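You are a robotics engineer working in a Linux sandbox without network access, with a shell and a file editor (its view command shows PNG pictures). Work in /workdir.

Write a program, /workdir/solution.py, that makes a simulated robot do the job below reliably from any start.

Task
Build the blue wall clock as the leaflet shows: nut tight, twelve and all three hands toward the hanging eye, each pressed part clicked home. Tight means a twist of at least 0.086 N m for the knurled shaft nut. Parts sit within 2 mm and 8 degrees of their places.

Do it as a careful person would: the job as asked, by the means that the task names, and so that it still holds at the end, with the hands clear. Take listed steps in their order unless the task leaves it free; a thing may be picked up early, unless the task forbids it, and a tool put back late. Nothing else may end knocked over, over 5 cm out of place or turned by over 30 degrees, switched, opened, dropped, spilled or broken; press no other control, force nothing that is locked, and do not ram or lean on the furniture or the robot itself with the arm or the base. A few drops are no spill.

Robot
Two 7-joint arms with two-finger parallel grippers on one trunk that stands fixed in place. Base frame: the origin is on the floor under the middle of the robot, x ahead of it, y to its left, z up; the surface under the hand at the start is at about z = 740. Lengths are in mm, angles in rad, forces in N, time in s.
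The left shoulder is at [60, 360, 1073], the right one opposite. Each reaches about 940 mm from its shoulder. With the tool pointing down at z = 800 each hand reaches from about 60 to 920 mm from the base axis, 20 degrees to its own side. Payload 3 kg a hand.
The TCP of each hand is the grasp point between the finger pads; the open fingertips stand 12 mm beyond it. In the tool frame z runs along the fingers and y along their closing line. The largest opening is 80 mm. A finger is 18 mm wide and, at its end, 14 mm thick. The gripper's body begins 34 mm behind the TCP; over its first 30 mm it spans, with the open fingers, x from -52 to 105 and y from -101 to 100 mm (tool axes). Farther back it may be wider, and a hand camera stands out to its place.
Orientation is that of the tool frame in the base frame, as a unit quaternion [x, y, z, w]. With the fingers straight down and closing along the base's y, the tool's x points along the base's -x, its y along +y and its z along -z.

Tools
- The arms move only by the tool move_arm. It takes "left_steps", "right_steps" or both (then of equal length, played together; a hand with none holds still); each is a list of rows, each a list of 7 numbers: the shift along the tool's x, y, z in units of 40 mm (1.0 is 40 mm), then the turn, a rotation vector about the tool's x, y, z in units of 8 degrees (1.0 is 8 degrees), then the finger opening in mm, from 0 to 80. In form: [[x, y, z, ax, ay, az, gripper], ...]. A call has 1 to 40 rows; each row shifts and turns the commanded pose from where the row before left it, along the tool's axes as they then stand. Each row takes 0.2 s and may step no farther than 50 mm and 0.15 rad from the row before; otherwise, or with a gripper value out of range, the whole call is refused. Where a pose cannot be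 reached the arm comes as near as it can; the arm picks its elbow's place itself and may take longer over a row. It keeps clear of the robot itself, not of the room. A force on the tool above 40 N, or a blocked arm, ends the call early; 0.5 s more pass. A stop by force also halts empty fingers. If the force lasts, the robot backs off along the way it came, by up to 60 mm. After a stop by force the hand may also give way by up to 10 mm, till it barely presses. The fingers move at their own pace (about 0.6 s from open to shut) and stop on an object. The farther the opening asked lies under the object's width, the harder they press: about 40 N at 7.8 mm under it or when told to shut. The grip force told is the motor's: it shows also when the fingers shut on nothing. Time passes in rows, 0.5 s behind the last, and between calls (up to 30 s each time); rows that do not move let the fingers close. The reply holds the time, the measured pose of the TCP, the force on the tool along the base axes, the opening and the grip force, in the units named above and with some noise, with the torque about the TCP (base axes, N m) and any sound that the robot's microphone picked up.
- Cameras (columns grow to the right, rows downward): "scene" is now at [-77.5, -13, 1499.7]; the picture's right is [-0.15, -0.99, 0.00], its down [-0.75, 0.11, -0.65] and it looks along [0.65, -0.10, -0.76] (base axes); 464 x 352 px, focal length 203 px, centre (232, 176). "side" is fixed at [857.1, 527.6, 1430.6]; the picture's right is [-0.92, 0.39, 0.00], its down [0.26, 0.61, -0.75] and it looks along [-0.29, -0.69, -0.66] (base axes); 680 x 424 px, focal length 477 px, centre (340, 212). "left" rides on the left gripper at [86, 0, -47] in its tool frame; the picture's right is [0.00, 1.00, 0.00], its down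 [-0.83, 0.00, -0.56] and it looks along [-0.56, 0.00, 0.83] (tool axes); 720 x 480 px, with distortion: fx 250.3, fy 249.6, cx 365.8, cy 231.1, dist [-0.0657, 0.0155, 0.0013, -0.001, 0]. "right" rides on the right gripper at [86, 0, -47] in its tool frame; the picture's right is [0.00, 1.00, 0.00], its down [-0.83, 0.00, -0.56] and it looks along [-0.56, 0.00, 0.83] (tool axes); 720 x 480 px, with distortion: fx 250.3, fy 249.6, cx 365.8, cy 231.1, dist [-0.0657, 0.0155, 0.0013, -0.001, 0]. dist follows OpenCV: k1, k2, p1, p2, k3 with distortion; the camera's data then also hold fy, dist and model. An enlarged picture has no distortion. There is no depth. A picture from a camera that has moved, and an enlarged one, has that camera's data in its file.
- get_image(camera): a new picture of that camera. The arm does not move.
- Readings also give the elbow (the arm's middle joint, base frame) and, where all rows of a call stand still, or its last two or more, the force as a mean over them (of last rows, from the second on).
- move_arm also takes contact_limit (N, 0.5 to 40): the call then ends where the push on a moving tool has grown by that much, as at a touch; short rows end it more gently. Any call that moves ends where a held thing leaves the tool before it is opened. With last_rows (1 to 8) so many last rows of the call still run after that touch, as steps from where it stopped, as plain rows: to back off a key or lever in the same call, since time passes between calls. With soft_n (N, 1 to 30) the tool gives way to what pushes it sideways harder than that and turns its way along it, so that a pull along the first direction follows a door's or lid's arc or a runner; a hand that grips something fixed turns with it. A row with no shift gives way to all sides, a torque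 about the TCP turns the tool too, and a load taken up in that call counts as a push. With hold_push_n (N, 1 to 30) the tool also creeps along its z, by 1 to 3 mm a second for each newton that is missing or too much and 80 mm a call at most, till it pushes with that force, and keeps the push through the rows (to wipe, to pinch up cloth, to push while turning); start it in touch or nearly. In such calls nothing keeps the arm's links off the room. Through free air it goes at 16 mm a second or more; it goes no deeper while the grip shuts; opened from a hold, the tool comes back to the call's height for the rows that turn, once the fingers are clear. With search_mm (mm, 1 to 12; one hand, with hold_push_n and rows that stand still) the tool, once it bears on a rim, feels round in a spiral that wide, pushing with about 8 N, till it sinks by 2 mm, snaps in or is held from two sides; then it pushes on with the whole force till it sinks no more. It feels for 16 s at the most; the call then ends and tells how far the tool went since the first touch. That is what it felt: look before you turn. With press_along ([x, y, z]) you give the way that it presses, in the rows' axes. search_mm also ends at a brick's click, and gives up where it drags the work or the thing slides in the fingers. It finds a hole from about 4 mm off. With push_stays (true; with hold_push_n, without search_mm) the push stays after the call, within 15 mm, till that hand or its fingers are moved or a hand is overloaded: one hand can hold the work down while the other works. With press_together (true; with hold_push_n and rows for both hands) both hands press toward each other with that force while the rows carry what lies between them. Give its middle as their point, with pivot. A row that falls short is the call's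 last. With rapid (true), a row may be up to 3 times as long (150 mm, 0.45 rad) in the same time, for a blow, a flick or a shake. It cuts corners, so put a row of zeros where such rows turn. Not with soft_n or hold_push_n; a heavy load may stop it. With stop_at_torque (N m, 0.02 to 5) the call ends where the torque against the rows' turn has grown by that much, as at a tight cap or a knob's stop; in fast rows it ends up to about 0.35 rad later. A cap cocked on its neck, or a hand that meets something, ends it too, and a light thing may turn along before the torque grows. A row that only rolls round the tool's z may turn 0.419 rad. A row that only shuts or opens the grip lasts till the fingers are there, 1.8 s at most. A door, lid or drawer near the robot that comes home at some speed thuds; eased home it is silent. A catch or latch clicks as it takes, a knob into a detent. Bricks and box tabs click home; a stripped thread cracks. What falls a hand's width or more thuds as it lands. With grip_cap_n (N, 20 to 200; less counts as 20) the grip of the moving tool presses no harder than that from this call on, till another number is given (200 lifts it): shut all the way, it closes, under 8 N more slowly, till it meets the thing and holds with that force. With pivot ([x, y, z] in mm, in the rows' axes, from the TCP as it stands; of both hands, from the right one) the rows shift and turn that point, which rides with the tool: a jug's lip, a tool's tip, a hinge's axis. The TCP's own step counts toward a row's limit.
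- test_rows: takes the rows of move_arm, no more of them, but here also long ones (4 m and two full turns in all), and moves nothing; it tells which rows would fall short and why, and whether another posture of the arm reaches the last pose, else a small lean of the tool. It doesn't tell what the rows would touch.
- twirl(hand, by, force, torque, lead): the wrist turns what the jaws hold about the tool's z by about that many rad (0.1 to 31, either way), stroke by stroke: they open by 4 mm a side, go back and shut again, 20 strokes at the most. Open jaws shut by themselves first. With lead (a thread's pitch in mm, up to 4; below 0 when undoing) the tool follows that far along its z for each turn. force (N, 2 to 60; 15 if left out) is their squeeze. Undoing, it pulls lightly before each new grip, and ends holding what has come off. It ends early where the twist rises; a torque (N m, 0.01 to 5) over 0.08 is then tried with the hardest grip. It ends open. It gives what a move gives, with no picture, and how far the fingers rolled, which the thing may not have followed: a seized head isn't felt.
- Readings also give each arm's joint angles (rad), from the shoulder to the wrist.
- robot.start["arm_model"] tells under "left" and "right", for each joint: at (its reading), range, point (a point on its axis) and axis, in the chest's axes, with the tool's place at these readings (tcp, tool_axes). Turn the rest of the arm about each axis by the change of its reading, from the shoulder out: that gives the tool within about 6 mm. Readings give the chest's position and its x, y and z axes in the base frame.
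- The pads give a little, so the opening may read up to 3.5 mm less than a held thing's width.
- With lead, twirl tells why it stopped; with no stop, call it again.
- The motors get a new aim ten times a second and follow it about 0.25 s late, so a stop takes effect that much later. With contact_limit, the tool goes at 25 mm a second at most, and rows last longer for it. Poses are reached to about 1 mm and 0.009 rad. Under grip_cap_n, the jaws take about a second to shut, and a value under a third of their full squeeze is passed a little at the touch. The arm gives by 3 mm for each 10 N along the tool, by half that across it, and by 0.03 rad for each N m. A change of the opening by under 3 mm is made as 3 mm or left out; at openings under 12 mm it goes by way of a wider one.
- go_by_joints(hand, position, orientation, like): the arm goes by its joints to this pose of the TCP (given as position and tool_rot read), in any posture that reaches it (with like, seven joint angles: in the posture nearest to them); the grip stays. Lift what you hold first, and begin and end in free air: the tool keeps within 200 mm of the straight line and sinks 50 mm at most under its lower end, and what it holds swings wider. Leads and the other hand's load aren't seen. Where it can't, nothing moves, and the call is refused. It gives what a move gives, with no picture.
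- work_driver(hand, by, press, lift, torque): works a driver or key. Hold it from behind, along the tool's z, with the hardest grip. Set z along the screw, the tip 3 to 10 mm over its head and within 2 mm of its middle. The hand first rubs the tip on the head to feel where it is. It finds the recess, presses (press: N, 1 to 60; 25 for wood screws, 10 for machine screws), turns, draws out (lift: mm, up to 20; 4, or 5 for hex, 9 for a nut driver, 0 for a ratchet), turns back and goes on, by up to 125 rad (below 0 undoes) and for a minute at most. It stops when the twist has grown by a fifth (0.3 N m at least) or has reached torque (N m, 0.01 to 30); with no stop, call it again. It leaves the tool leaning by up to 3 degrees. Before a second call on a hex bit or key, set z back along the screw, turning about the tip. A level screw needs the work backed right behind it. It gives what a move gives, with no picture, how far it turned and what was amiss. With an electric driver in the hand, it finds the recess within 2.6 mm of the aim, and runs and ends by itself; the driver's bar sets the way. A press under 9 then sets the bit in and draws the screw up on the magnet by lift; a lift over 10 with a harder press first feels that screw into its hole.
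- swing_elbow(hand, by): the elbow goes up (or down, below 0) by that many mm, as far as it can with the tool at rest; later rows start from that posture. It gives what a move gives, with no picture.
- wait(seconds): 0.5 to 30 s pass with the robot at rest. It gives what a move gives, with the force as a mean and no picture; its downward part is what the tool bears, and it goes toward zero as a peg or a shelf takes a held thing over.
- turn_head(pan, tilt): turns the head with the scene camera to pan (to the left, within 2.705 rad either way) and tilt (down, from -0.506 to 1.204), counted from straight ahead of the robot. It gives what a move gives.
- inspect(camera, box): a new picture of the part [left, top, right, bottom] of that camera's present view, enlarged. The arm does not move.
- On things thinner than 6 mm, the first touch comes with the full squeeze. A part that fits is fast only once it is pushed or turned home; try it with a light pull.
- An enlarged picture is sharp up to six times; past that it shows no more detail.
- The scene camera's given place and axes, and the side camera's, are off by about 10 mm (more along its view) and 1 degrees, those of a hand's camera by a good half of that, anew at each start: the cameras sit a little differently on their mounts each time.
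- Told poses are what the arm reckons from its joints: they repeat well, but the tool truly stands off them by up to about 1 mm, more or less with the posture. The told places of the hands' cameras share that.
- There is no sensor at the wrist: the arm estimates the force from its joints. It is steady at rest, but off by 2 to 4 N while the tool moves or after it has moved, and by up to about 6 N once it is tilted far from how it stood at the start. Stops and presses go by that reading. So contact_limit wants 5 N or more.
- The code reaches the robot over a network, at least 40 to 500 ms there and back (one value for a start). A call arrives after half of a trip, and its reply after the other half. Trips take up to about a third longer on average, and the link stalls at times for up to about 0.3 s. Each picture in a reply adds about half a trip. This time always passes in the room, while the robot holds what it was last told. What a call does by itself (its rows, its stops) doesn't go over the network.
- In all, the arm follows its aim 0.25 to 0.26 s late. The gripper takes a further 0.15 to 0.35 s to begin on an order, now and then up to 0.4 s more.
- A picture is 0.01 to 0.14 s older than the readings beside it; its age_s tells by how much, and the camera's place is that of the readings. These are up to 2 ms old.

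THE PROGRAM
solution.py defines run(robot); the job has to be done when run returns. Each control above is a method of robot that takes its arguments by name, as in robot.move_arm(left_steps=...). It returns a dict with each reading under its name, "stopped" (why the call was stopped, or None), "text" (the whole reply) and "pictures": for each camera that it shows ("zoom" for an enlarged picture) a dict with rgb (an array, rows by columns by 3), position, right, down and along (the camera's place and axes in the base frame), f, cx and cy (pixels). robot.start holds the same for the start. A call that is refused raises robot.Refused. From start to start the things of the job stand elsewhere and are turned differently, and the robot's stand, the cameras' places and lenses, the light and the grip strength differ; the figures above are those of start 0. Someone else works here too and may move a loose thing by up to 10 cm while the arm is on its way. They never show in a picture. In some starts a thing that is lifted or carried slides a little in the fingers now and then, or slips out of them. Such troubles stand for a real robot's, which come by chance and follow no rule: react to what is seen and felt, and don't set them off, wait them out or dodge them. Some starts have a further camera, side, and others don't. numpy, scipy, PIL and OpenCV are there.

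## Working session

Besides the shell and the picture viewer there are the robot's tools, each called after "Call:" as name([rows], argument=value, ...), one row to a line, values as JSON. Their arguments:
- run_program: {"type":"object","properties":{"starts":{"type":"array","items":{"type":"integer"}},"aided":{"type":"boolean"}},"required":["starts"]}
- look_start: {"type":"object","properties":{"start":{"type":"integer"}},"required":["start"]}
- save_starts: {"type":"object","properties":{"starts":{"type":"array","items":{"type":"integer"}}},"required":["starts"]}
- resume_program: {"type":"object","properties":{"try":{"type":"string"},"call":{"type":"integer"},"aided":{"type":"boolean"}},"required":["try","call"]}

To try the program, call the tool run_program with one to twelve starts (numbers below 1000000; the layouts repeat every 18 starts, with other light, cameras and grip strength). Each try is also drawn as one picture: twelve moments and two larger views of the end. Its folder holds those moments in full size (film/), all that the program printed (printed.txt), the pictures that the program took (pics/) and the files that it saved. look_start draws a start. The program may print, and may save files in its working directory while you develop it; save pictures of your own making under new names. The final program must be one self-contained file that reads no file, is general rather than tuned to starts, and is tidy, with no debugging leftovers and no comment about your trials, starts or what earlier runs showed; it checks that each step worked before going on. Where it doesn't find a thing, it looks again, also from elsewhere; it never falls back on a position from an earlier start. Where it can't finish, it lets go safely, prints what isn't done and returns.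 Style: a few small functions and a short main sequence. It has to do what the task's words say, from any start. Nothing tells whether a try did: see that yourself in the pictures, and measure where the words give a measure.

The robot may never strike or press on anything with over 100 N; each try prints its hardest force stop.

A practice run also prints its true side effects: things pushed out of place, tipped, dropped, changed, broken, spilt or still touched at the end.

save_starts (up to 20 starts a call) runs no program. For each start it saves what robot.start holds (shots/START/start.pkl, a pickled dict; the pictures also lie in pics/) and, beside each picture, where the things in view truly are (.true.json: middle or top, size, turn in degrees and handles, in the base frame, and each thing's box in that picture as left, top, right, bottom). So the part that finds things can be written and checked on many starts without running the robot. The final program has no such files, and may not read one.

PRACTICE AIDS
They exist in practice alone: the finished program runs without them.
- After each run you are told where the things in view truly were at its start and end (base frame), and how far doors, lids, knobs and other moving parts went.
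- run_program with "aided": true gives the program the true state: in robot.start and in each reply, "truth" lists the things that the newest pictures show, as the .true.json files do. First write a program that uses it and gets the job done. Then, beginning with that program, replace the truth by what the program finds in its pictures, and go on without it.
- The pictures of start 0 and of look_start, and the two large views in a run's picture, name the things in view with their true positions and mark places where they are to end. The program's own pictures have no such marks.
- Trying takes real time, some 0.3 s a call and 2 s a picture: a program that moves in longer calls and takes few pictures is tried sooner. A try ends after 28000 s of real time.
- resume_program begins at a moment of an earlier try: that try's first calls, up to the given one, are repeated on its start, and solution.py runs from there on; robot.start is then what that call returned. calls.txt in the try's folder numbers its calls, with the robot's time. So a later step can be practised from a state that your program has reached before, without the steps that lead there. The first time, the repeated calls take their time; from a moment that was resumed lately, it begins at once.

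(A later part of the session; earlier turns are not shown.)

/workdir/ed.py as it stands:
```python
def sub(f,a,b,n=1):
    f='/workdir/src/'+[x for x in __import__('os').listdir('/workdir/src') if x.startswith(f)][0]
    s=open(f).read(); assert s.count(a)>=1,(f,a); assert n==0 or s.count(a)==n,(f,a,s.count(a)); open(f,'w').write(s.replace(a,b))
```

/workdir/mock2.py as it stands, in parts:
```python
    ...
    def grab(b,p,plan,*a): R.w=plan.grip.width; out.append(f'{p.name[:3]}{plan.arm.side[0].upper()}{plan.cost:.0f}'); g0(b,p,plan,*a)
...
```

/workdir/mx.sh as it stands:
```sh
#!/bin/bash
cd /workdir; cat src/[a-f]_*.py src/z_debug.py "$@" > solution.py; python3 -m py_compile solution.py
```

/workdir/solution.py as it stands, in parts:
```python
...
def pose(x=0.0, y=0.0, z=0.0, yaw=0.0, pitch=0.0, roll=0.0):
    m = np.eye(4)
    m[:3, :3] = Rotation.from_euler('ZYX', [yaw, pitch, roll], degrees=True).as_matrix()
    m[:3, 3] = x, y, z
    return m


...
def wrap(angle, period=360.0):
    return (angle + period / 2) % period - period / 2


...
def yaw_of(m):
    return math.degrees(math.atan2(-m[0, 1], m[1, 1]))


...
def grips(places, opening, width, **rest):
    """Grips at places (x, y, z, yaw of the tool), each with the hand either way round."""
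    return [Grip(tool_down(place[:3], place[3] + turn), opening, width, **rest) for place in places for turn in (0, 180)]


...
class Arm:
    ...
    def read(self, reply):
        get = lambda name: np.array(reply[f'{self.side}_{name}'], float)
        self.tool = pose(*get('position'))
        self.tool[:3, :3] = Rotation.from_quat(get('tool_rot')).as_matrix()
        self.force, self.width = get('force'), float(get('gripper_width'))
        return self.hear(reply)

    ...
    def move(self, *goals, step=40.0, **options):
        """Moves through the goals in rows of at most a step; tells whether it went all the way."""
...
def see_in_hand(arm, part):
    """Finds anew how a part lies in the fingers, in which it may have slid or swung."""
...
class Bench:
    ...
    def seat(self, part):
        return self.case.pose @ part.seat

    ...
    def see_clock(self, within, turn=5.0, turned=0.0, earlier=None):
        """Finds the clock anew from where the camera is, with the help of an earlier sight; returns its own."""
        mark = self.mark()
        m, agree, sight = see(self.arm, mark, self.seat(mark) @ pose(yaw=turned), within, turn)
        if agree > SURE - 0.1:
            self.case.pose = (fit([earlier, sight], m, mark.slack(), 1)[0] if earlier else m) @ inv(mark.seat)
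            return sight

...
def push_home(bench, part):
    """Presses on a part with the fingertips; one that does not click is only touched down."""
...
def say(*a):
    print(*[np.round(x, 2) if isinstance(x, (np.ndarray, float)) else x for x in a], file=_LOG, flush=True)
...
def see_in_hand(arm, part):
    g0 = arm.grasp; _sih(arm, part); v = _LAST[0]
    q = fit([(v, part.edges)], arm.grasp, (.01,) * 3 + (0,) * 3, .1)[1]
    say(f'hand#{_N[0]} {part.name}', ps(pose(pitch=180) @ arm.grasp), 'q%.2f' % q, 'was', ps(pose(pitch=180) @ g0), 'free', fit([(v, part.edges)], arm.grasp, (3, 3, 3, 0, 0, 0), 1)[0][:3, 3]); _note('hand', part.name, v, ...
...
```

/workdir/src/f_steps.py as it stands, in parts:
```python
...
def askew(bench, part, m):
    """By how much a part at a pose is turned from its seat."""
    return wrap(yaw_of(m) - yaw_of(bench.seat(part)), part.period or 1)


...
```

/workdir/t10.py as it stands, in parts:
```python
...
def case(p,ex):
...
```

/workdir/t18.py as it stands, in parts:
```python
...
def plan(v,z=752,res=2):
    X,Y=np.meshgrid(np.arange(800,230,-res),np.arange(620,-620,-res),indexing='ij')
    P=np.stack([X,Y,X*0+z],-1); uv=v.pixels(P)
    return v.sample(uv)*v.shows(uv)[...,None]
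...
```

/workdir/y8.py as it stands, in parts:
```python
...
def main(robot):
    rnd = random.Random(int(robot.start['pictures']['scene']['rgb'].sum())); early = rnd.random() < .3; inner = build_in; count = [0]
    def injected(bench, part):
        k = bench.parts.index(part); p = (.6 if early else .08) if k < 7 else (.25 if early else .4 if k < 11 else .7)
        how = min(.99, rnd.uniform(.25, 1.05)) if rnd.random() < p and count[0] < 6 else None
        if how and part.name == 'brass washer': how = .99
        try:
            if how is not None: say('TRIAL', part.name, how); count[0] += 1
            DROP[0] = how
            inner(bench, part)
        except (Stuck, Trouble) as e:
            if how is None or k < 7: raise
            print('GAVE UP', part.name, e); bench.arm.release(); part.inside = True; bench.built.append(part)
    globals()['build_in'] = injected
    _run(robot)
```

```bash
cd /workdir; cat > /tmp/e4.py <<'EOF'
from ed import sub
sub('f_','''    grab(bench, part, plan)
    see_in_hand(plan.arm, part)
    turn_to_twelve(bench, part)
''','''    grab(bench, part, plan, -0.5)
    plan.arm.move(plan.arm.tool @ pose(yaw=askew(bench, part, part.pose)))
''')
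sub('f_',"arm.move(arm.tool @ pose(yaw=wrap(yaw_of(arm.tool @ arm.grasp) - yaw_of(bench.case.pose))))","arm.move(arm.tool @ pose(yaw=askew(bench, part, arm.tool @ arm.grasp)))")
sub('f_','''def askew(bench, part, m):
    """By how much a part at a pose is turned from its seat."""
    return wrap(yaw_of(m) - yaw_of(bench.seat(part)), part.period or 1)


''','')
sub('f_','''def turn_to_twelve(bench, part):''','''def askew(bench, part, m):
    """By how much a part at a pose is turned from its seat."""
    return wrap(yaw_of(m) - yaw_of(bench.seat(part)), part.period or 1)


def turn_to_twelve(bench, part):''')
sub('f_',"        if again or not bench.see_clock(4):","        if again or part is bench.bezel or not bench.see_clock(4):")
sub('z_',"hand_over draw_out'","hand_over draw_out set_right'")
EOF
python3 /tmp/e4.py
python3 - <<'EOF'
s=open('/workdir/y8.py').read()
s=s.replace("count[0] < 6","count[0] < 4")
s=s.replace("if how and part.name == 'brass washer': how = .99","if how and part.name == 'brass washer': how = None")
s=s.replace("    globals()['build_in'] = injected\n",'''    globals()['build_in'] = injected
    sih, ttt, wd = see_in_hand, turn_to_twelve, withdraw
    def sih2(arm, part):
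        if part.tight and sys._getframe(1).f_code.co_name == 'pick' and part.grips.index(arm.hold) < 2 and rnd.random() < .4:
            e = rnd.choice((-11, -6, 5, 9)); say('FAKE yaw', e); arm.grasp = arm.grasp @ pose(yaw=e)
        sih(arm, part)
    def ttt2(bench, part):
        ttt(bench, part)
        if rnd.random() < .3:
            e = rnd.choice((-14, -7, 7, 12)); say('TWIST', e); bench.arm.move(bench.arm.tool @ pose(yaw=e))
    def wd2(bench):
        b = bench.bezel
        if b in bench.built and b.home:
            try:
                for x in (-48, 48):
                    b.push = ((x, 0, 13), 0); b.sounds = []; push_home(bench, b); say('SIDE', x, b.sounds)
            except Exception as e: say('SIDE failed', e)
        wd(bench)
    globals().update(see_in_hand=sih2, turn_to_twelve=ttt2, withdraw=wd2)
''')
open('/workdir/y9.py','w').write(s)
EOF
(timeout 500 python3 -u mock2.py 0 3 10 2>&1 | tail | cut -c1-220) ; ./mx.sh y9.py; tail -32 solution.py; rm -rf src_026; cp -r src src_026
```

```text
The clock is built.
0 605s 331 calls span 775 cpu 0 movR92 batR59 rubR81 diaL57 braR88 nutR78 stuR81 stuR47 stuL63 DRAG[-40, 20] diaL53 stuL70 shoR66 lonR58 sweR58 bezR56
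The clock is built.
3 564s 316 calls span 669 cpu 0 movL55 batL61 rubL50 diaL38 braL51 nutL50 stuL49 stuR50 stuR51 stuR43 shoR52 lonR52 sweR53 bezR50
The clock is built.
10 608s 339 calls span 775 cpu 0 DRAG[-40, 30] casL60 movL73 batL63 rubL68 diaL53 braL67 nutL66 DRAG[-40, 10] diaL48 stuL67 stuL57 stuL52 stuL57 shoL59 lonL86 sweR99 bezR55
    rnd = random.Random(int(robot.start['pictures']['scene']['rgb'].sum())); early = rnd.random() < .3; inner = build_in; count = [0]
    def injected(bench, part):
        k = bench.parts.index(part); p = (.6 if early else .08) if k < 7 else (.25 if early else .4 if k < 11 else .7)
        how = min(.99, rnd.uniform(.25, 1.05)) if rnd.random() < p and count[0] < 4 else None
        if how and part.name == 'brass washer': how = None
        try:
            if how is not None: say('TRIAL', part.name, how); count[0] += 1
            DROP[0] = how
            inner(bench, part)
        except (Stuck, Trouble) as e:
            if how is None or k < 7: raise
            print('GAVE UP', part.name, e); bench.arm.release(); part.inside = True; bench.built.append(part)
    globals()['build_in'] = injected
    sih, ttt, wd = see_in_hand, turn_to_twelve, withdraw
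    def sih2(arm, part):
        if part.tight and sys._getframe(1).f_code.co_name == 'pick' and part.grips.index(arm.hold) < 2 and rnd.random() < .4:
            e = rnd.choice((-11, -6, 5, 9)); say('FAKE yaw', e); arm.grasp = arm.grasp @ pose(yaw=e)
        sih(arm, part)
    def ttt2(bench, part):
        ttt(bench, part)
        if rnd.random() < .3:
            e = rnd.choice((-14, -7, 7, 12)); say('TWIST', e); bench.arm.move(bench.arm.tool @ pose(yaw=e))
    def wd2(bench):
        b = bench.bezel
        if b in bench.built and b.home:
            try:
                for x in (-48, 48):
                    b.push = ((x, 0, 13), 0); b.sounds = []; push_home(bench, b); say('SIDE', x, b.sounds)
            except Exception as e: say('SIDE failed', e)
        wd(bench)
    globals().update(see_in_hand=sih2, turn_to_twelve=ttt2, withdraw=wd2)
    _run(robot)
```

Call:
run_program(starts=[402,403,404,405,406,407,408,409,410,411,412,413], aided=true)

```text
start 402: the program ran to its end; ended at 1618 s after 1173 calls; force stops 1, the hardest at 40 N; side effects: none; picture: runs/026_start402/film.png
truly, at the start (base frame, mm): wooden clock case middle [743.0, 90.0, 751.0], turned -74.0 degrees; rubber shaft washer middle [549.0, 394.0, 760.0], turned -91.0 degrees; blue dial pan middle [766.0, 330.0, 760.0], turned -105.0 degrees; brass shaft washer middle [548.0, 339.0, 760.0], turned -91.0 degrees; quartz clock movement middle [585.0, 121.0, 759.0], turned -81.0 degrees; clock battery middle [597.0, 397.0, 756.0], turned 13.0 degrees; knurled shaft nut middle [547.0, 284.0, 762.0], turned -91.0 degrees; hour stud middle [544.0, 15.0, 761.0], turned -88.0 degrees; hour stud middle [500.0, 14.0, 761.0], turned -88.0 degrees; hour stud middle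 [545.0, -29.0, 761.0], turned -88.0 degrees; hour stud middle [501.0, -30.0, 761.0], turned -88.0 degrees; short clock hand middle [518.0, -83.0, 760.0], turned -88.0 degrees; long clock hand middle [529.0, -137.0, 760.0], turned -88.0 degrees; sweep hand middle [528.0, -192.0, 761.0], turned -88.0 degrees; glazed clock bezel middle [733.0, -154.0, 747.0], turned 128.0 degrees; washer board middle [548.0, 384.0, 750.0], turned -91.0 degrees
truly, at the end (base frame, mm): wooden clock case middle [708.0, 43.0, 751.0], turned -174.0 degrees; rubber shaft washer middle [707.0, 56.0, 763.0], turned 142.0 degrees; blue dial pan middle [706.0, 56.0, 772.0], turned -173.0 degrees; brass shaft washer middle [706.0, 56.0, 766.0], turned 139.0 degrees; quartz clock movement middle [707.0, 51.0, 764.0], turned -174.0 degrees; clock battery middle [704.0, 75.0, 754.0], turned -174.0 degrees; knurled shaft nut middle [706.0, 56.0, 769.0], turned 150.0 degrees; hour stud middle [757.0, 62.0, 766.0], turned 129.0 degrees; hour stud middle [712.0, 5.0, 766.0], turned -115.0 degrees; hour stud middle [655.0, 50.0, 766.0], turned 150.0 degrees; hour stud middle [700.0, 107.0, 766.0], turned 55.0 degrees; short clock hand middle [712.0, 42.0, 775.0], turned -159.0 degrees; long clock hand middle [529.0, -138.0, 760.0], turned -87.0 degrees; sweep hand middle [528.0, -193.0, 761.0], turned -87.0 degrees; glazed clock bezel middle [733.0, -154.0, 747.0], turned 128.0 degrees; knurled pillar nut middle [685.0, -473.0, 827.0], turned -90.0 degrees
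movement: injected
nut: injected
nut: it is not seen in its seat
stud at 12: injected
stud at 3: injected
stud at 3: it is not seen in its seat
stud at 3: it is not where it was
stud at 3: it is not where it was
stud at 3: the fingers did not close on it
stud at 6: it is not where it was
short hand: it does not point to twelve
short hand: it does not point to twelve
short hand: it does not point to twelve
short hand: it does not point to twelve
short hand: it does not point to twelve
short hand: it does not point to twelve
short hand: it does not point to twelve
short hand: the fingers did not close on it
short hand: it does not point to twelve
short hand: it does not point to twelve
short hand: it does not point to twelve
Stopped: the short hand is not fast in its place. Not done: short hand, long hand, sweep hand, bezel

start 403: the program ran to its end; ended at 1213 s after 769 calls; force stops 3, the hardest at 45 N; side effects: none; picture: runs/026_start403/film.png
truly, at the start (base frame, mm): wooden clock case middle [596.0, 42.0, 751.0], turned -104.0 degrees; rubber shaft washer middle [407.0, 245.0, 760.0], turned -90.0 degrees; blue dial pan middle [585.0, 228.0, 760.0], turned -77.0 degrees; brass shaft washer middle [407.0, 190.0, 760.0], turned -90.0 degrees; quartz clock movement middle [404.0, 46.0, 759.0], turned -144.0 degrees; clock battery middle [323.0, 342.0, 747.0], turned 23.0 degrees; knurled shaft nut middle [407.0, 135.0, 762.0], turned -90.0 degrees; hour stud middle [412.0, -42.0, 761.0], turned -86.0 degrees; hour stud middle [369.0, -45.0, 761.0], turned -86.0 degrees; hour stud middle [415.0, -86.0, 761.0], turned -86.0 degrees; hour stud middle [372.0, -89.0, 761.0], turned -86.0 degrees; short clock hand middle [390.0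, -140.0, 760.0], turned -86.0 degrees; long clock hand middle [403.0, -195.0, 760.0], turned -86.0 degrees; sweep hand middle [403.0, -250.0, 761.0], turned -86.0 degrees; glazed clock bezel middle [631.0, -215.0, 747.0], turned -174.0 degrees; washer board middle [407.0, 235.0, 750.0], turned -90.0 degrees
truly, at the end (base frame, mm): wooden clock case middle [589.0, 41.0, 751.0], turned -104.0 degrees; rubber shaft washer middle [576.0, 45.0, 764.0], turned -109.0 degrees; blue dial pan middle [576.0, 45.0, 773.0], turned -104.0 degrees; brass shaft washer middle [577.0, 44.0, 767.0], turned -91.0 degrees; quartz clock movement middle [581.0, 44.0, 765.0], turned -104.0 degrees; clock battery middle [558.0, 49.0, 755.0], turned -104.0 degrees; knurled shaft nut middle [576.0, 45.0, 771.0], turned -107.0 degrees; hour stud middle [564.0, -5.0, 767.0], turned -145.0 degrees; hour stud middle [589.0, 94.0, 767.0], turned -135.0 degrees; hour stud middle [626.0, 32.0, 767.0], turned -54.0 degrees; hour stud middle [527.0, 57.0, 767.0], turned -41.0 degrees; short clock hand middle [591.0, 41.0, 776.0], turned -104.0 degrees; long clock hand middle [599.0, 39.0, 779.0], turned -104.0 degrees; sweep hand middle [596.0, 40.0, 783.0], turned -104.0 degrees; glazed clock bezel middle [576.0, 45.0, 783.0], turned -103.0 degrees; knurled pillar nut middle [535.0, -573.0, 827.0], turned -90.0 degrees
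movement: injected
movement: it is not where it was
rubber washer: injected
dial: injected
nut: injected
The clock is built.

start 404: the program ran to its end; ended at 2677 s after 1908 calls; force stops 3, the hardest at 43 N; side effects: none; picture: runs/026_start404/film.png
truly, at the start (base frame, mm): wooden clock case middle [672.0, 117.0, 751.0], turned 148.0 degrees; rubber shaft washer middle [446.0, 400.0, 760.0], turned -100.0 degrees; blue dial pan middle [654.0, 353.0, 760.0], turned -120.0 degrees; brass shaft washer middle [436.0, 346.0, 760.0], turned -100.0 degrees; quartz clock movement middle [432.0, 200.0, 759.0], turned -76.0 degrees; clock battery middle [385.0, 504.0, 747.0], turned -161.0 degrees; knurled shaft nut middle [426.0, 292.0, 762.0], turned -100.0 degrees; hour stud middle [489.0, 110.0, 761.0], turned -95.0 degrees; hour stud middle [446.0, 114.0, 761.0], turned -95.0 degrees; hour stud middle [485.0, 66.0, 761.0], turned -95.0 degrees; hour stud middle [442.0, 70.0, 761.0], turned -95.0 degrees; short clock hand middle [451.0, 16.0, 760.0], turned -95.0 degrees; long clock hand middle [455.0, -40.0, 760.0], turned -95.0 degrees; sweep hand middle [447.0, -94.0, 761.0], turned -95.0 degrees; glazed clock bezel middle [739.0, -111.0, 747.0], turned 156.0 degrees; damaged dark wheel middle [520.0, -320.0, 787.0], turned -90.0 degrees
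truly, at the end (base frame, mm): wooden clock case middle [718.0, 104.0, 751.0], turned 143.0 degrees; rubber shaft washer middle [727.0, 115.0, 763.0], turned -124.0 degrees; blue dial pan middle [727.0, 114.0, 772.0], turned 142.0 degrees; brass shaft washer middle [726.0, 115.0, 766.0], turned -99.0 degrees; quartz clock movement middle [723.0, 111.0, 764.0], turned 143.0 degrees; clock battery middle [738.0, 130.0, 754.0], turned 143.0 degrees; knurled shaft nut middle [726.0, 115.0, 769.0], turned -99.0 degrees; hour stud middle [489.0, 110.0, 761.0], turned -95.0 degrees; hour stud middle [446.0, 114.0, 761.0], turned -95.0 degrees; hour stud middle [485.0, 66.0, 761.0], turned -95.0 degrees; hour stud middle [442.0, 70.0, 761.0], turned -95.0 degrees; short clock hand middle [451.0, 16.0, 760.0], turned -95.0 degrees; long clock hand middle [455.0, -40.0, 760.0], turned -95.0 degrees; sweep hand middle [447.0, -94.0, 761.0], turned -95.0 degrees; glazed clock bezel middle [739.0, -111.0, 747.0], turned 156.0 degrees; train bridge middle [585.0, -510.0, 818.0], turned -90.0 degrees
nut: injected
nut: the fingers did not close on it
nut: it does not get tight
nut: the left arm did not get through
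nut: it does not get tight
nut: it does not get tight
nut: it is not where it was
nut: it does not get tight
nut: it does not get tight
nut: it is not where it was
nut: it does not get tight
Stopped: the nut is not fast in its place. Not done: nut, stud at 12, stud at 3, stud at 6, stud at 9, short hand, long hand, sweep hand, bezel

start 405: the program ran to its end; ended at 115 s after 100 calls; force stops 0; side effects: none; picture: runs/026_start405/film.png
truly, at the start (base frame, mm): wooden clock case middle [701.0, 29.0, 751.0], turned -82.0 degrees; rubber shaft washer middle [501.0, 265.0, 760.0], turned -80.0 degrees; blue dial pan middle [707.0, 221.0, 760.0], turned -92.0 degrees; brass shaft washer middle [510.0, 211.0, 760.0], turned -80.0 degrees; quartz clock movement middle [696.0, 349.0, 759.0], turned -69.0 degrees; clock battery middle [425.0, 389.0, 747.0], turned -97.0 degrees; knurled shaft nut middle [519.0, 157.0, 762.0], turned -80.0 degrees; hour stud middle [560.0, 47.0, 761.0], turned -91.0 degrees; hour stud middle [516.0, 48.0, 761.0], turned -91.0 degrees; hour stud middle [559.0, 3.0, 761.0], turned -91.0 degrees; hour stud middle [515.0, 4.0, 761.0], turned -91.0 degrees; short clock hand middle [529.0, -50.0, 760.0], turned -91.0 degrees; long clock hand middle [537.0, -105.0, 760.0], turned -91.0 degrees; sweep hand middle [532.0, -160.0, 761.0], turned -91.0 degrees; glazed clock bezel middle [690.0, -171.0, 747.0], turned 75.0 degrees; hands board middle [536.0, -65.0, 750.0], turned -91.0 degrees
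truly, at the end (base frame, mm): wooden clock case middle [701.0, 29.0, 751.0], turned -82.0 degrees; rubber shaft washer middle [501.0, 265.0, 760.0], turned -80.0 degrees; blue dial pan middle [707.0, 221.0, 760.0], turned -92.0 degrees; brass shaft washer middle [510.0, 211.0, 760.0], turned -80.0 degrees; quartz clock movement middle [696.0, 349.0, 759.0], turned -69.0 degrees; clock battery middle [425.0, 389.0, 747.0], turned -97.0 degrees; knurled shaft nut middle [519.0, 157.0, 762.0], turned -80.0 degrees; hour stud middle [560.0, 47.0, 761.0], turned -91.0 degrees; hour stud middle [516.0, 48.0, 761.0], turned -91.0 degrees; hour stud middle [559.0, 3.0, 761.0], turned -91.0 degrees; hour stud middle [515.0, 4.0, 761.0], turned -91.0 degrees; short clock hand middle [529.0, -50.0, 760.0], turned -91.0 degrees; long clock hand middle [537.0, -105.0, 760.0], turned -91.0 degrees; sweep hand middle [532.0, -160.0, 761.0], turned -91.0 degrees; glazed clock bezel middle [690.0, -171.0, 747.0], turned 75.0 degrees; damaged dark wheel middle [570.0, -470.0, 787.0], turned -90.0 degrees
Stopped: the long hand is not to be seen. Not done: movement, battery, rubber washer, dial, brass washer, nut, stud at 12, stud at 3, stud at 6, stud at 9, short hand, long hand, sweep hand, bezel

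start 406: the program ran to its end; ended at 1722 s after 1179 calls; force stops 0; side effects: bc stud3 on the floor; picture: runs/026_start406/film.png
truly, at the start (base frame, mm): wooden clock case middle [799.0, 24.0, 751.0], turned -91.0 degrees; rubber shaft washer middle [606.0, 294.0, 760.0], turned -105.0 degrees; blue dial pan middle [804.0, 201.0, 760.0], turned -119.0 degrees; brass shaft washer middle [592.0, 241.0, 760.0], turned -105.0 degrees; quartz clock movement middle [637.0, -2.0, 759.0], turned 165.0 degrees; clock battery middle [553.0, 271.0, 756.0], turned -83.0 degrees; knurled shaft nut middle [577.0, 188.0, 762.0], turned -105.0 degrees; hour stud middle [590.0, -81.0, 761.0], turned -91.0 degrees; hour stud middle [546.0, -80.0, 761.0], turned -91.0 degrees; hour stud middle [590.0, -125.0, 761.0], turned -91.0 degrees; hour stud middle [546.0, -124.0, 761.0], turned -91.0 degrees; short clock hand middle [560.0, -177.0, 760.0], turned -91.0 degrees; long clock hand middle [568.0, -233.0, 760.0], turned -91.0 degrees; sweep hand middle [563.0, -288.0, 761.0], turned -91.0 degrees; glazed clock bezel middle [792.0, -224.0, 747.0], turned -46.0 degrees; hands board middle [567.0, -193.0, 750.0], turned -91.0 degrees
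truly, at the end (base frame, mm): wooden clock case middle [719.0, 54.0, 751.0], turned -92.0 degrees; rubber shaft washer middle [705.0, 55.0, 763.0], turned -138.0 degrees; blue dial pan middle [706.0, 55.0, 772.0], turned -92.0 degrees; brass shaft washer middle [706.0, 55.0, 766.0], turned -124.0 degrees; quartz clock movement middle [711.0, 54.0, 764.0], turned -92.0 degrees; clock battery middle [687.0, 55.0, 754.0], turned -91.0 degrees; knurled shaft nut middle [706.0, 55.0, 769.0], turned -163.0 degrees; hour stud middle [591.0, -81.0, 761.0], turned -91.0 degrees; hour stud middle [547.0, -81.0, 761.0], turned -91.0 degrees; hour stud middle [710.0, -2.0, 771.0], turned 5.0 degrees; hour stud middle [395.0, -822.0, 5.0], turned 25.0 degrees; short clock hand middle [560.0, -178.0, 760.0], turned -91.0 degrees; long clock hand middle [568.0, -233.0, 760.0], turned -91.0 degrees; sweep hand middle [564.0, -288.0, 761.0], turned -91.0 degrees; glazed clock bezel middle [792.0, -224.0, 747.0], turned -46.0 degrees; damaged dark wheel middle [670.0, -470.0, 787.0], turned -90.0 degrees
movement: it is not where it was
stud at 12: injected
stud at 12: it is not seen in its seat
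stud at 12: the fingers do not get down beside it
stud at 12: the fingers do not get down beside it
stud at 12: the fingers do not get down beside it
stud at 12: the fingers do not get down beside it
stud at 12: the fingers do not get down beside it
stud at 12: the right arm did not get through
stud at 12: the left arm did not get through
stud at 12: the fingers do not get down beside it
stud at 12: the fingers do not get down beside it
GAVE UP stud at 12 the stud at 12 is not fast in its place
stud at 3: it did not go in
stud at 3: it did not go in
stud at 3: it did not go in
stud at 3: it did not go in
stud at 3: it did not go in
stud at 3: it did not go in
stud at 3: it did not go in
stud at 3: it did not go in
stud at 3: it did not go in
stud at 3: it has left the fingers
stud at 3: it has left the fingers
Stopped: the stud at 3 is not fast in its place. Not done: stud at 3, stud at 6, stud at 9, short hand, long hand, sweep hand, bezel

start 407: the program ran to its end; ended at 1118 s after 735 calls; force stops 1, the hardest at 43 N; side effects: none; picture: runs/026_start407/film.png
truly, at the start (base frame, mm): wooden clock case middle [765.0, 64.0, 751.0], turned -86.0 degrees; rubber shaft washer middle [547.0, 230.0, 760.0], turned -80.0 degrees; blue dial pan middle [761.0, 248.0, 760.0], turned -94.0 degrees; brass shaft washer middle [556.0, 176.0, 760.0], turned -80.0 degrees; quartz clock movement middle [543.0, -3.0, 759.0], turned -135.0 degrees; clock battery middle [595.0, 170.0, 756.0], turned -90.0 degrees; knurled shaft nut middle [566.0, 122.0, 762.0], turned -80.0 degrees; hour stud middle [569.0, -92.0, 761.0], turned -87.0 degrees; hour stud middle [526.0, -95.0, 761.0], turned -87.0 degrees; hour stud middle [572.0, -136.0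, 761.0], turned -87.0 degrees; hour stud middle [528.0, -139.0, 761.0], turned -87.0 degrees; short clock hand middle [545.0, -191.0, 760.0], turned -87.0 degrees; long clock hand middle [557.0, -245.0, 760.0], turned -87.0 degrees; sweep hand middle [556.0, -300.0, 761.0], turned -87.0 degrees; glazed clock bezel middle [736.0, -150.0, 747.0], turned -41.0 degrees; washer board middle [549.0, 220.0, 750.0], turned -80.0 degrees
truly, at the end (base frame, mm): wooden clock case middle [714.0, 55.0, 751.0], turned -76.0 degrees; rubber shaft washer middle [700.0, 52.0, 763.0], turned -81.0 degrees; blue dial pan middle [700.0, 52.0, 772.0], turned -76.0 degrees; brass shaft washer middle [701.0, 52.0, 766.0], turned -83.0 degrees; quartz clock movement middle [705.0, 53.0, 764.0], turned -76.0 degrees; clock battery middle [682.0, 47.0, 755.0], turned -74.0 degrees; knurled shaft nut middle [700.0, 52.0, 769.0], turned -102.0 degrees; hour stud middle [713.0, 2.0, 766.0], turned -117.0 degrees; hour stud middle [651.0, 39.0, 766.0], turned -25.0 degrees; hour stud middle [749.0, 64.0, 766.0], turned -27.0 degrees; hour stud middle [687.0, 101.0, 766.0], turned -118.0 degrees; short clock hand middle [715.0, 55.0, 775.0], turned -75.0 degrees; long clock hand middle [723.0, 58.0, 778.0], turned -75.0 degrees; sweep hand middle [706.0, 38.0, 768.0], turned -143.0 degrees; glazed clock bezel middle [736.0, -150.0, 747.0], turned -41.0 degrees; damaged dark wheel middle [620.0, -470.0, 787.0], turned -90.0 degrees
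battery: injected
rubber washer: injected
sweep hand: it is not seen in its seat
Stopped: the sweep hand is not to be seen. Not done: sweep hand, bezel

start 408: the program ran to its end; ended at 1513 s after 1047 calls; force stops 3, the hardest at 47 N; side effects: none; picture: runs/026_start408/film.png
truly, at the start (base frame, mm): wooden clock case middle [607.0, 100.0, 751.0], turned -76.0 degrees; rubber shaft washer middle [418.0, 298.0, 760.0], turned -88.0 degrees; blue dial pan middle [610.0, 314.0, 760.0], turned -72.0 degrees; brass shaft washer middle [421.0, 243.0, 760.0], turned -88.0 degrees; quartz clock movement middle [412.0, 58.0, 759.0], turned -92.0 degrees; clock battery middle [374.0, 274.0, 756.0], turned 109.0 degrees; knurled shaft nut middle [423.0, 189.0, 762.0], turned -88.0 degrees; hour stud middle [392.0, -21.0, 761.0], turned -90.0 degrees; hour stud middle [348.0, -21.0, 761.0], turned -90.0 degrees; hour stud middle [392.0, -65.0, 761.0], turned -90.0 degrees; hour stud middle [348.0, -65.0, 761.0], turned -90.0 degrees; short clock hand middle [362.0, -118.0, 760.0], turned -90.0 degrees; long clock hand middle [371.0, -173.0, 760.0], turned -90.0 degrees; sweep hand middle [367.0, -228.0, 761.0], turned -90.0 degrees; glazed clock bezel middle [522.0, -114.0, 747.0], turned -94.0 degrees; washer board middle [419.0, 288.0, 750.0], turned -88.0 degrees
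truly, at the end (base frame, mm): wooden clock case middle [609.0, 100.0, 751.0], turned -76.0 degrees; rubber shaft washer middle [596.0, 97.0, 764.0], turned -106.0 degrees; blue dial pan middle [596.0, 97.0, 773.0], turned -76.0 degrees; brass shaft washer middle [596.0, 97.0, 767.0], turned -106.0 degrees; quartz clock movement middle [600.0, 98.0, 765.0], turned -76.0 degrees; clock battery middle [577.0, 92.0, 755.0], turned -76.0 degrees; knurled shaft nut middle [595.0, 97.0, 771.0], turned -127.0 degrees; hour stud middle [584.0, 146.0, 767.0], turned 3.0 degrees; hour stud middle [608.0, 47.0, 767.0], turned -107.0 degrees; hour stud middle [546.0, 85.0, 767.0], turned -30.0 degrees; hour stud middle [645.0, 109.0, 767.0], turned -16.0 degrees; short clock hand middle [610.0, 100.0, 776.0], turned -76.0 degrees; long clock hand middle [618.0, 102.0, 779.0], turned -79.0 degrees; sweep hand middle [615.0, 102.0, 783.0], turned -76.0 degrees; glazed clock bezel middle [596.0, 97.0, 783.0], turned -76.0 degrees; knurled pillar nut middle [535.0, -523.0, 827.0], turned -90.0 degrees
stud at 6: it has not clicked
stud at 9: injected
stud at 9: it is not seen in its seat
short hand: it has left the fingers
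short hand: injected
short hand: it has left the fingers
long hand: injected
sweep hand: injected
The clock is built.

start 409: the program ran to its end; ended at 1799 s after 1382 calls; force stops 3, the hardest at 44 N; side effects: none; picture: runs/026_start409/film.png
truly, at the start (base frame, mm): wooden clock case middle [749.0, 116.0, 751.0], turned -98.0 degrees; rubber shaft washer middle [556.0, 346.0, 760.0], turned -93.0 degrees; blue dial pan middle [750.0, 366.0, 760.0], turned -101.0 degrees; brass shaft washer middle [553.0, 291.0, 760.0], turned -93.0 degrees; quartz clock movement middle [584.0, 133.0, 759.0], turned -107.0 degrees; clock battery middle [601.0, 507.0, 747.0], turned -140.0 degrees; knurled shaft nut middle [551.0, 236.0, 762.0], turned -93.0 degrees; hour stud middle [596.0, 44.0, 761.0], turned -102.0 degrees; hour stud middle [553.0, 53.0, 761.0], turned -102.0 degrees; hour stud middle [587.0, 1.0, 761.0], turned -102.0 degrees; hour stud middle [544.0, 10.0, 761.0], turned -102.0 degrees; short clock hand middle [547.0, -45.0, 760.0], turned -102.0 degrees; long clock hand middle [544.0, -100.0, 760.0], turned -102.0 degrees; sweep hand middle [529.0, -153.0, 761.0], turned -102.0 degrees; glazed clock bezel middle [738.0, -78.0, 747.0], turned 75.0 degrees; washer board middle [555.0, 336.0, 750.0], turned -93.0 degrees
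truly, at the end (base frame, mm): wooden clock case middle [688.0, 150.0, 751.0], turned -89.0 degrees; rubber shaft washer middle [675.0, 149.0, 764.0], turned -143.0 degrees; blue dial pan middle [675.0, 150.0, 773.0], turned -89.0 degrees; brass shaft washer middle [675.0, 149.0, 767.0], turned -95.0 degrees; quartz clock movement middle [680.0, 149.0, 765.0], turned -89.0 degrees; clock battery middle [656.0, 149.0, 756.0], turned -88.0 degrees; knurled shaft nut middle [675.0, 149.0, 771.0], turned -123.0 degrees; hour stud middle [676.0, 99.0, 767.0], turned -48.0 degrees; hour stud middle [674.0, 201.0, 767.0], turned -165.0 degrees; hour stud middle [726.0, 150.0, 767.0], turned -72.0 degrees; hour stud middle [624.0, 149.0, 767.0], turned -72.0 degrees; short clock hand middle [689.0, 148.0, 776.0], turned -96.0 degrees; long clock hand middle [699.0, 149.0, 780.0], turned -89.0 degrees; sweep hand middle [695.0, 149.0, 784.0], turned -90.0 degrees; glazed clock bezel middle [675.0, 150.0, 783.0], turned 90.0 degrees; knurled pillar nut middle [685.0, -473.0, 827.0], turned -90.0 degrees
rubber washer: injected
stud at 3: injected
short hand: injected
short hand: it is not seen in its seat
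short hand: the fingers do not get down beside it
short hand: the fingers do not get down beside it
short hand: it does not point to twelve
short hand: it does not point to twelve
short hand: it does not point to twelve
short hand: it does not point to twelve
short hand: it does not point to twelve
short hand: it does not point to twelve
short hand: it is not where it was
GAVE UP short hand the short hand is not fast in its place
long hand: injected
long hand: it does not point to twelve
long hand: it does not point to twelve
long hand: it does not point to twelve
long hand: it does not point to twelve
long hand: it does not point to twelve
long hand: it does not point to twelve
long hand: it does not point to twelve
long hand: it does not point to twelve
long hand: it does not point to twelve
The clock is built.

start 410: the program ran to its end; ended at 1669 s after 1286 calls; force stops 15, the hardest at 49 N; side effects: none; picture: runs/026_start410/film.png
truly, at the start (base frame, mm): wooden clock case middle [726.0, 146.0, 751.0], turned -80.0 degrees; rubber shaft washer middle [538.0, 376.0, 760.0], turned -83.0 degrees; blue dial pan middle [719.0, 362.0, 760.0], turned -82.0 degrees; brass shaft washer middle [545.0, 322.0, 760.0], turned -83.0 degrees; quartz clock movement middle [569.0, 159.0, 759.0], turned 147.0 degrees; clock battery middle [604.0, 460.0, 747.0], turned -176.0 degrees; knurled shaft nut middle [552.0, 267.0, 762.0], turned -83.0 degrees; hour stud middle [561.0, 25.0, 761.0], turned -95.0 degrees; hour stud middle [518.0, 28.0, 761.0], turned -95.0 degrees; hour stud middle [558.0, -19.0, 761.0], turned -95.0 degrees; hour stud middle [514.0, -15.0, 761.0], turned -95.0 degrees; short clock hand middle [524.0, -69.0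, 760.0], turned -95.0 degrees; long clock hand middle [529.0, -125.0, 760.0], turned -95.0 degrees; sweep hand middle [521.0, -180.0, 761.0], turned -95.0 degrees; glazed clock bezel middle [763.0, -111.0, 747.0], turned 162.0 degrees; washer board middle [539.0, 366.0, 750.0], turned -83.0 degrees
truly, at the end (base frame, mm): wooden clock case middle [728.0, 148.0, 751.0], turned -82.0 degrees; rubber shaft washer middle [714.0, 146.0, 763.0], turned -104.0 degrees; blue dial pan middle [714.0, 146.0, 772.0], turned -81.0 degrees; brass shaft washer middle [714.0, 146.0, 766.0], turned -107.0 degrees; quartz clock movement middle [719.0, 146.0, 764.0], turned -81.0 degrees; clock battery middle [696.0, 143.0, 754.0], turned -81.0 degrees; knurled shaft nut middle [714.0, 146.0, 769.0], turned -128.0 degrees; hour stud middle [722.0, 95.0, 766.0], turned 95.0 degrees; hour stud middle [765.0, 154.0, 766.0], turned -56.0 degrees; hour stud middle [664.0, 138.0, 766.0], turned -25.0 degrees; hour stud middle [707.0, 196.0, 766.0], turned -115.0 degrees; short clock hand middle [729.0, 148.0, 775.0], turned -81.0 degrees; long clock hand middle [738.0, 149.0, 778.0], turned -81.0 degrees; sweep hand middle [734.0, 148.0, 782.0], turned -82.0 degrees; glazed clock bezel middle [714.0, 146.0, 782.0], turned 99.0 degrees; knurled pillar nut middle [685.0, -473.0, 827.0], turned -90.0 degrees
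stud at 3: injected
stud at 3: it is not seen in its seat
stud at 3: it has not clicked
stud at 6: injected
stud at 9: injected
stud at 9: the fingers do not get down beside it
stud at 9: the fingers do not get down beside it
stud at 9: the right arm did not get through
stud at 9: the fingers do not get down beside it
stud at 9: the fingers do not get down beside it
stud at 9: the right arm did not get through
short hand: injected
The clock is built.

start 411: the program ran to its end; ended at 1670 s after 1360 calls; force stops 4, the hardest at 46 N; side effects: none; picture: runs/026_start411/film.png
truly, at the start (base frame, mm): wooden clock case middle [639.0, -44.0, 751.0], turned -88.0 degrees; rubber shaft washer middle [458.0, 231.0, 760.0], turned -91.0 degrees; blue dial pan middle [605.0, 179.0, 760.0], turned -83.0 degrees; brass shaft washer middle [457.0, 176.0, 760.0], turned -91.0 degrees; quartz clock movement middle [430.0, -7.0, 759.0], turned -138.0 degrees; clock battery middle [559.0, 321.0, 747.0], turned 39.0 degrees; knurled shaft nut middle [456.0, 121.0, 762.0], turned -91.0 degrees; hour stud middle [469.0, -115.0, 761.0], turned -82.0 degrees; hour stud middle [426.0, -121.0, 761.0], turned -82.0 degrees; hour stud middle [476.0, -158.0, 761.0], turned -82.0 degrees; hour stud middle [432.0, -164.0, 761.0], turned -82.0 degrees; short clock hand middle [454.0, -215.0, 760.0], turned -82.0 degrees; long clock hand middle [470.0, -268.0, 760.0], turned -82.0 degrees; sweep hand middle [475.0, -323.0, 761.0], turned -82.0 degrees; glazed clock bezel middle [730.0, -268.0, 747.0], turned 84.0 degrees; dial rest middle [605.0, 179.0, 746.0], turned -83.0 degrees
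truly, at the end (base frame, mm): wooden clock case middle [625.0, -59.0, 751.0], turned -161.0 degrees; rubber shaft washer middle [621.0, -46.0, 764.0], turned 168.0 degrees; blue dial pan middle [621.0, -46.0, 773.0], turned -161.0 degrees; brass shaft washer middle [621.0, -46.0, 767.0], turned -178.0 degrees; quartz clock movement middle [622.0, -51.0, 765.0], turned -161.0 degrees; clock battery middle [615.0, -28.0, 755.0], turned -161.0 degrees; knurled shaft nut middle [621.0, -46.0, 771.0], turned 149.0 degrees; hour stud middle [604.0, 2.0, 767.0], turned -61.0 degrees; hour stud middle [637.0, -94.0, 767.0], turned -94.0 degrees; hour stud middle [573.0, -63.0, 767.0], turned 165.0 degrees; hour stud middle [669.0, -30.0, 767.0], turned -86.0 degrees; short clock hand middle [626.0, -60.0, 776.0], turned -161.0 degrees; long clock hand middle [634.0, -66.0, 779.0], turned -147.0 degrees; sweep hand middle [627.0, -65.0, 783.0], turned -161.0 degrees; glazed clock bezel middle [621.0, -46.0, 783.0], turned 18.0 degrees; knurled pillar nut middle [585.0, -573.0, 827.0], turned -90.0 degrees
battery: it is not where it was
stud at 12: it has not clicked
stud at 6: injected
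stud at 6: it has left the fingers
short hand: injected
short hand: it is not seen in its seat
long hand: injected
long hand: it does not point to twelve
long hand: it does not point to twelve
long hand: it does not point to twelve
long hand: it does not point to twelve
long hand: it does not point to twelve
long hand: it does not point to twelve
long hand: it does not point to twelve
long hand: it does not point to twelve
long hand: it does not point to twelve
long hand: it does not point to twelve
GAVE UP long hand the long hand is not fast in its place
sweep hand: injected
sweep hand: it is not seen in its seat
bezel: it has left the fingers
The clock is built.

start 412: the program ran to its end; ended at 998 s after 833 calls; force stops 3, the hardest at 46 N; side effects: none; picture: runs/026_start412/film.png
truly, at the start (base frame, mm): wooden clock case middle [563.0, 166.0, 751.0], turned 93.0 degrees; rubber shaft washer middle [410.0, 324.0, 760.0], turned -90.0 degrees; blue dial pan middle [566.0, 345.0, 760.0], turned -97.0 degrees; brass shaft washer middle [410.0, 269.0, 760.0], turned -90.0 degrees; quartz clock movement middle [403.0, 84.0, 759.0], turned -87.0 degrees; clock battery middle [332.0, 238.0, 747.0], turned 108.0 degrees; knurled shaft nut middle [410.0, 214.0, 762.0], turned -90.0 degrees; hour stud middle [416.0, -3.0, 761.0], turned -94.0 degrees; hour stud middle [372.0, 0.0, 761.0], turned -94.0 degrees; hour stud middle [413.0, -46.0, 761.0], turned -94.0 degrees; hour stud middle [369.0, -43.0, 761.0], turned -94.0 degrees; short clock hand middle [380.0, -97.0, 760.0], turned -94.0 degrees; long clock hand middle [385.0, -153.0, 760.0], turned -94.0 degrees; sweep hand middle [378.0, -207.0, 761.0], turned -94.0 degrees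; glazed clock bezel middle [600.0, -56.0, 747.0], turned 110.0 degrees; dial rest middle [566.0, 345.0, 746.0], turned -97.0 degrees
truly, at the end (base frame, mm): wooden clock case middle [562.0, 167.0, 751.0], turned 95.0 degrees; rubber shaft washer middle [576.0, 168.0, 764.0], turned -115.0 degrees; blue dial pan middle [576.0, 168.0, 773.0], turned 95.0 degrees; brass shaft washer middle [575.0, 167.0, 767.0], turned -103.0 degrees; quartz clock movement middle [571.0, 167.0, 765.0], turned 95.0 degrees; clock battery middle [595.0, 170.0, 755.0], turned 95.0 degrees; knurled shaft nut middle [576.0, 168.0, 770.0], turned -121.0 degrees; hour stud middle [572.0, 219.0, 767.0], turned -143.0 degrees; hour stud middle [627.0, 172.0, 767.0], turned -14.0 degrees; hour stud middle [525.0, 164.0, 767.0], turned -44.0 degrees; hour stud middle [580.0, 117.0, 767.0], turned -136.0 degrees; short clock hand middle [561.0, 167.0, 776.0], turned 95.0 degrees; long clock hand middle [552.0, 166.0, 779.0], turned 95.0 degrees; sweep hand middle [556.0, 166.0, 783.0], turned 94.0 degrees; glazed clock bezel middle [576.0, 168.0, 783.0], turned 95.0 degrees; knurled pillar nut middle [535.0, -473.0, 827.0], turned -90.0 degrees
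stud at 12: it has not clicked
stud at 6: injected
short hand: injected
sweep hand: injected
bezel: injected
The clock is built.

start 413: the program ran to its end; ended at 461 s after 307 calls; force stops 5, the hardest at 40 N; side effects: none; picture: runs/026_start413/film.png
truly, at the start (base frame, mm): wooden clock case middle [741.0, 109.0, 751.0], turned -89.0 degrees; rubber shaft washer middle [543.0, 352.0, 760.0], turned -98.0 degrees; blue dial pan middle [725.0, 304.0, 760.0], turned -99.0 degrees; brass shaft washer middle [535.0, 298.0, 760.0], turned -98.0 degrees; quartz clock movement middle [562.0, 145.0, 759.0], turned 38.0 degrees; clock battery middle [482.0, 390.0, 753.0], turned -10.0 degrees; knurled shaft nut middle [528.0, 243.0, 762.0], turned -98.0 degrees; hour stud middle [597.0, 52.0, 761.0], turned -87.0 degrees; hour stud middle [553.0, 50.0, 761.0], turned -87.0 degrees; hour stud middle [599.0, 8.0, 761.0], turned -87.0 degrees; hour stud middle [555.0, 6.0, 761.0], turned -87.0 degrees; short clock hand middle [573.0, -46.0, 760.0], turned -87.0 degrees; long clock hand middle [585.0, -101.0, 760.0], turned -87.0 degrees; sweep hand middle [584.0, -156.0, 761.0], turned -87.0 degrees; glazed clock bezel middle [758.0, -148.0, 747.0], turned -169.0 degrees; hands board middle [581.0, -61.0, 750.0], turned -87.0 degrees
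truly, at the end (base frame, mm): wooden clock case middle [741.0, 109.0, 751.0], turned -89.0 degrees; rubber shaft washer middle [543.0, 352.0, 760.0], turned -98.0 degrees; blue dial pan middle [725.0, 304.0, 760.0], turned -99.0 degrees; brass shaft washer middle [535.0, 298.0, 760.0], turned -98.0 degrees; quartz clock movement middle [733.0, 109.0, 764.0], turned -89.0 degrees; clock battery middle [681.0, 108.0, 752.0], turned -91.0 degrees; knurled shaft nut middle [528.0, 243.0, 762.0], turned -98.0 degrees; hour stud middle [597.0, 52.0, 761.0], turned -87.0 degrees; hour stud middle [553.0, 50.0, 761.0], turned -87.0 degrees; hour stud middle [599.0, 8.0, 761.0], turned -87.0 degrees; hour stud middle [555.0, 6.0, 761.0], turned -87.0 degrees; short clock hand middle [573.0, -46.0, 760.0], turned -87.0 degrees; long clock hand middle [585.0, -101.0, 760.0], turned -87.0 degrees; sweep hand middle [584.0, -156.0, 761.0], turned -87.0 degrees; glazed clock bezel middle [758.0, -148.0, 747.0], turned -169.0 degrees; knurled pillar nut middle [685.0, -473.0, 827.0], turned -90.0 degrees
battery: injected
battery: it is not seen in its seat
battery: the fingers do not get down beside it
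battery: the fingers do not get down beside it
battery: the fingers do not get down beside it
battery: the fingers do not get down beside it
battery: the fingers do not get down beside it
battery: the fingers do not get down beside it
battery: the fingers do not get down beside it
battery: the fingers do not get down beside it
battery: the fingers do not get down beside it
Stopped: the battery is not fast in its place. Not done: battery, rubber washer, dial, brass washer, nut, stud at 12, stud at 3, stud at 6, stud at 9, short hand, long hand, sweep hand, bezel
```

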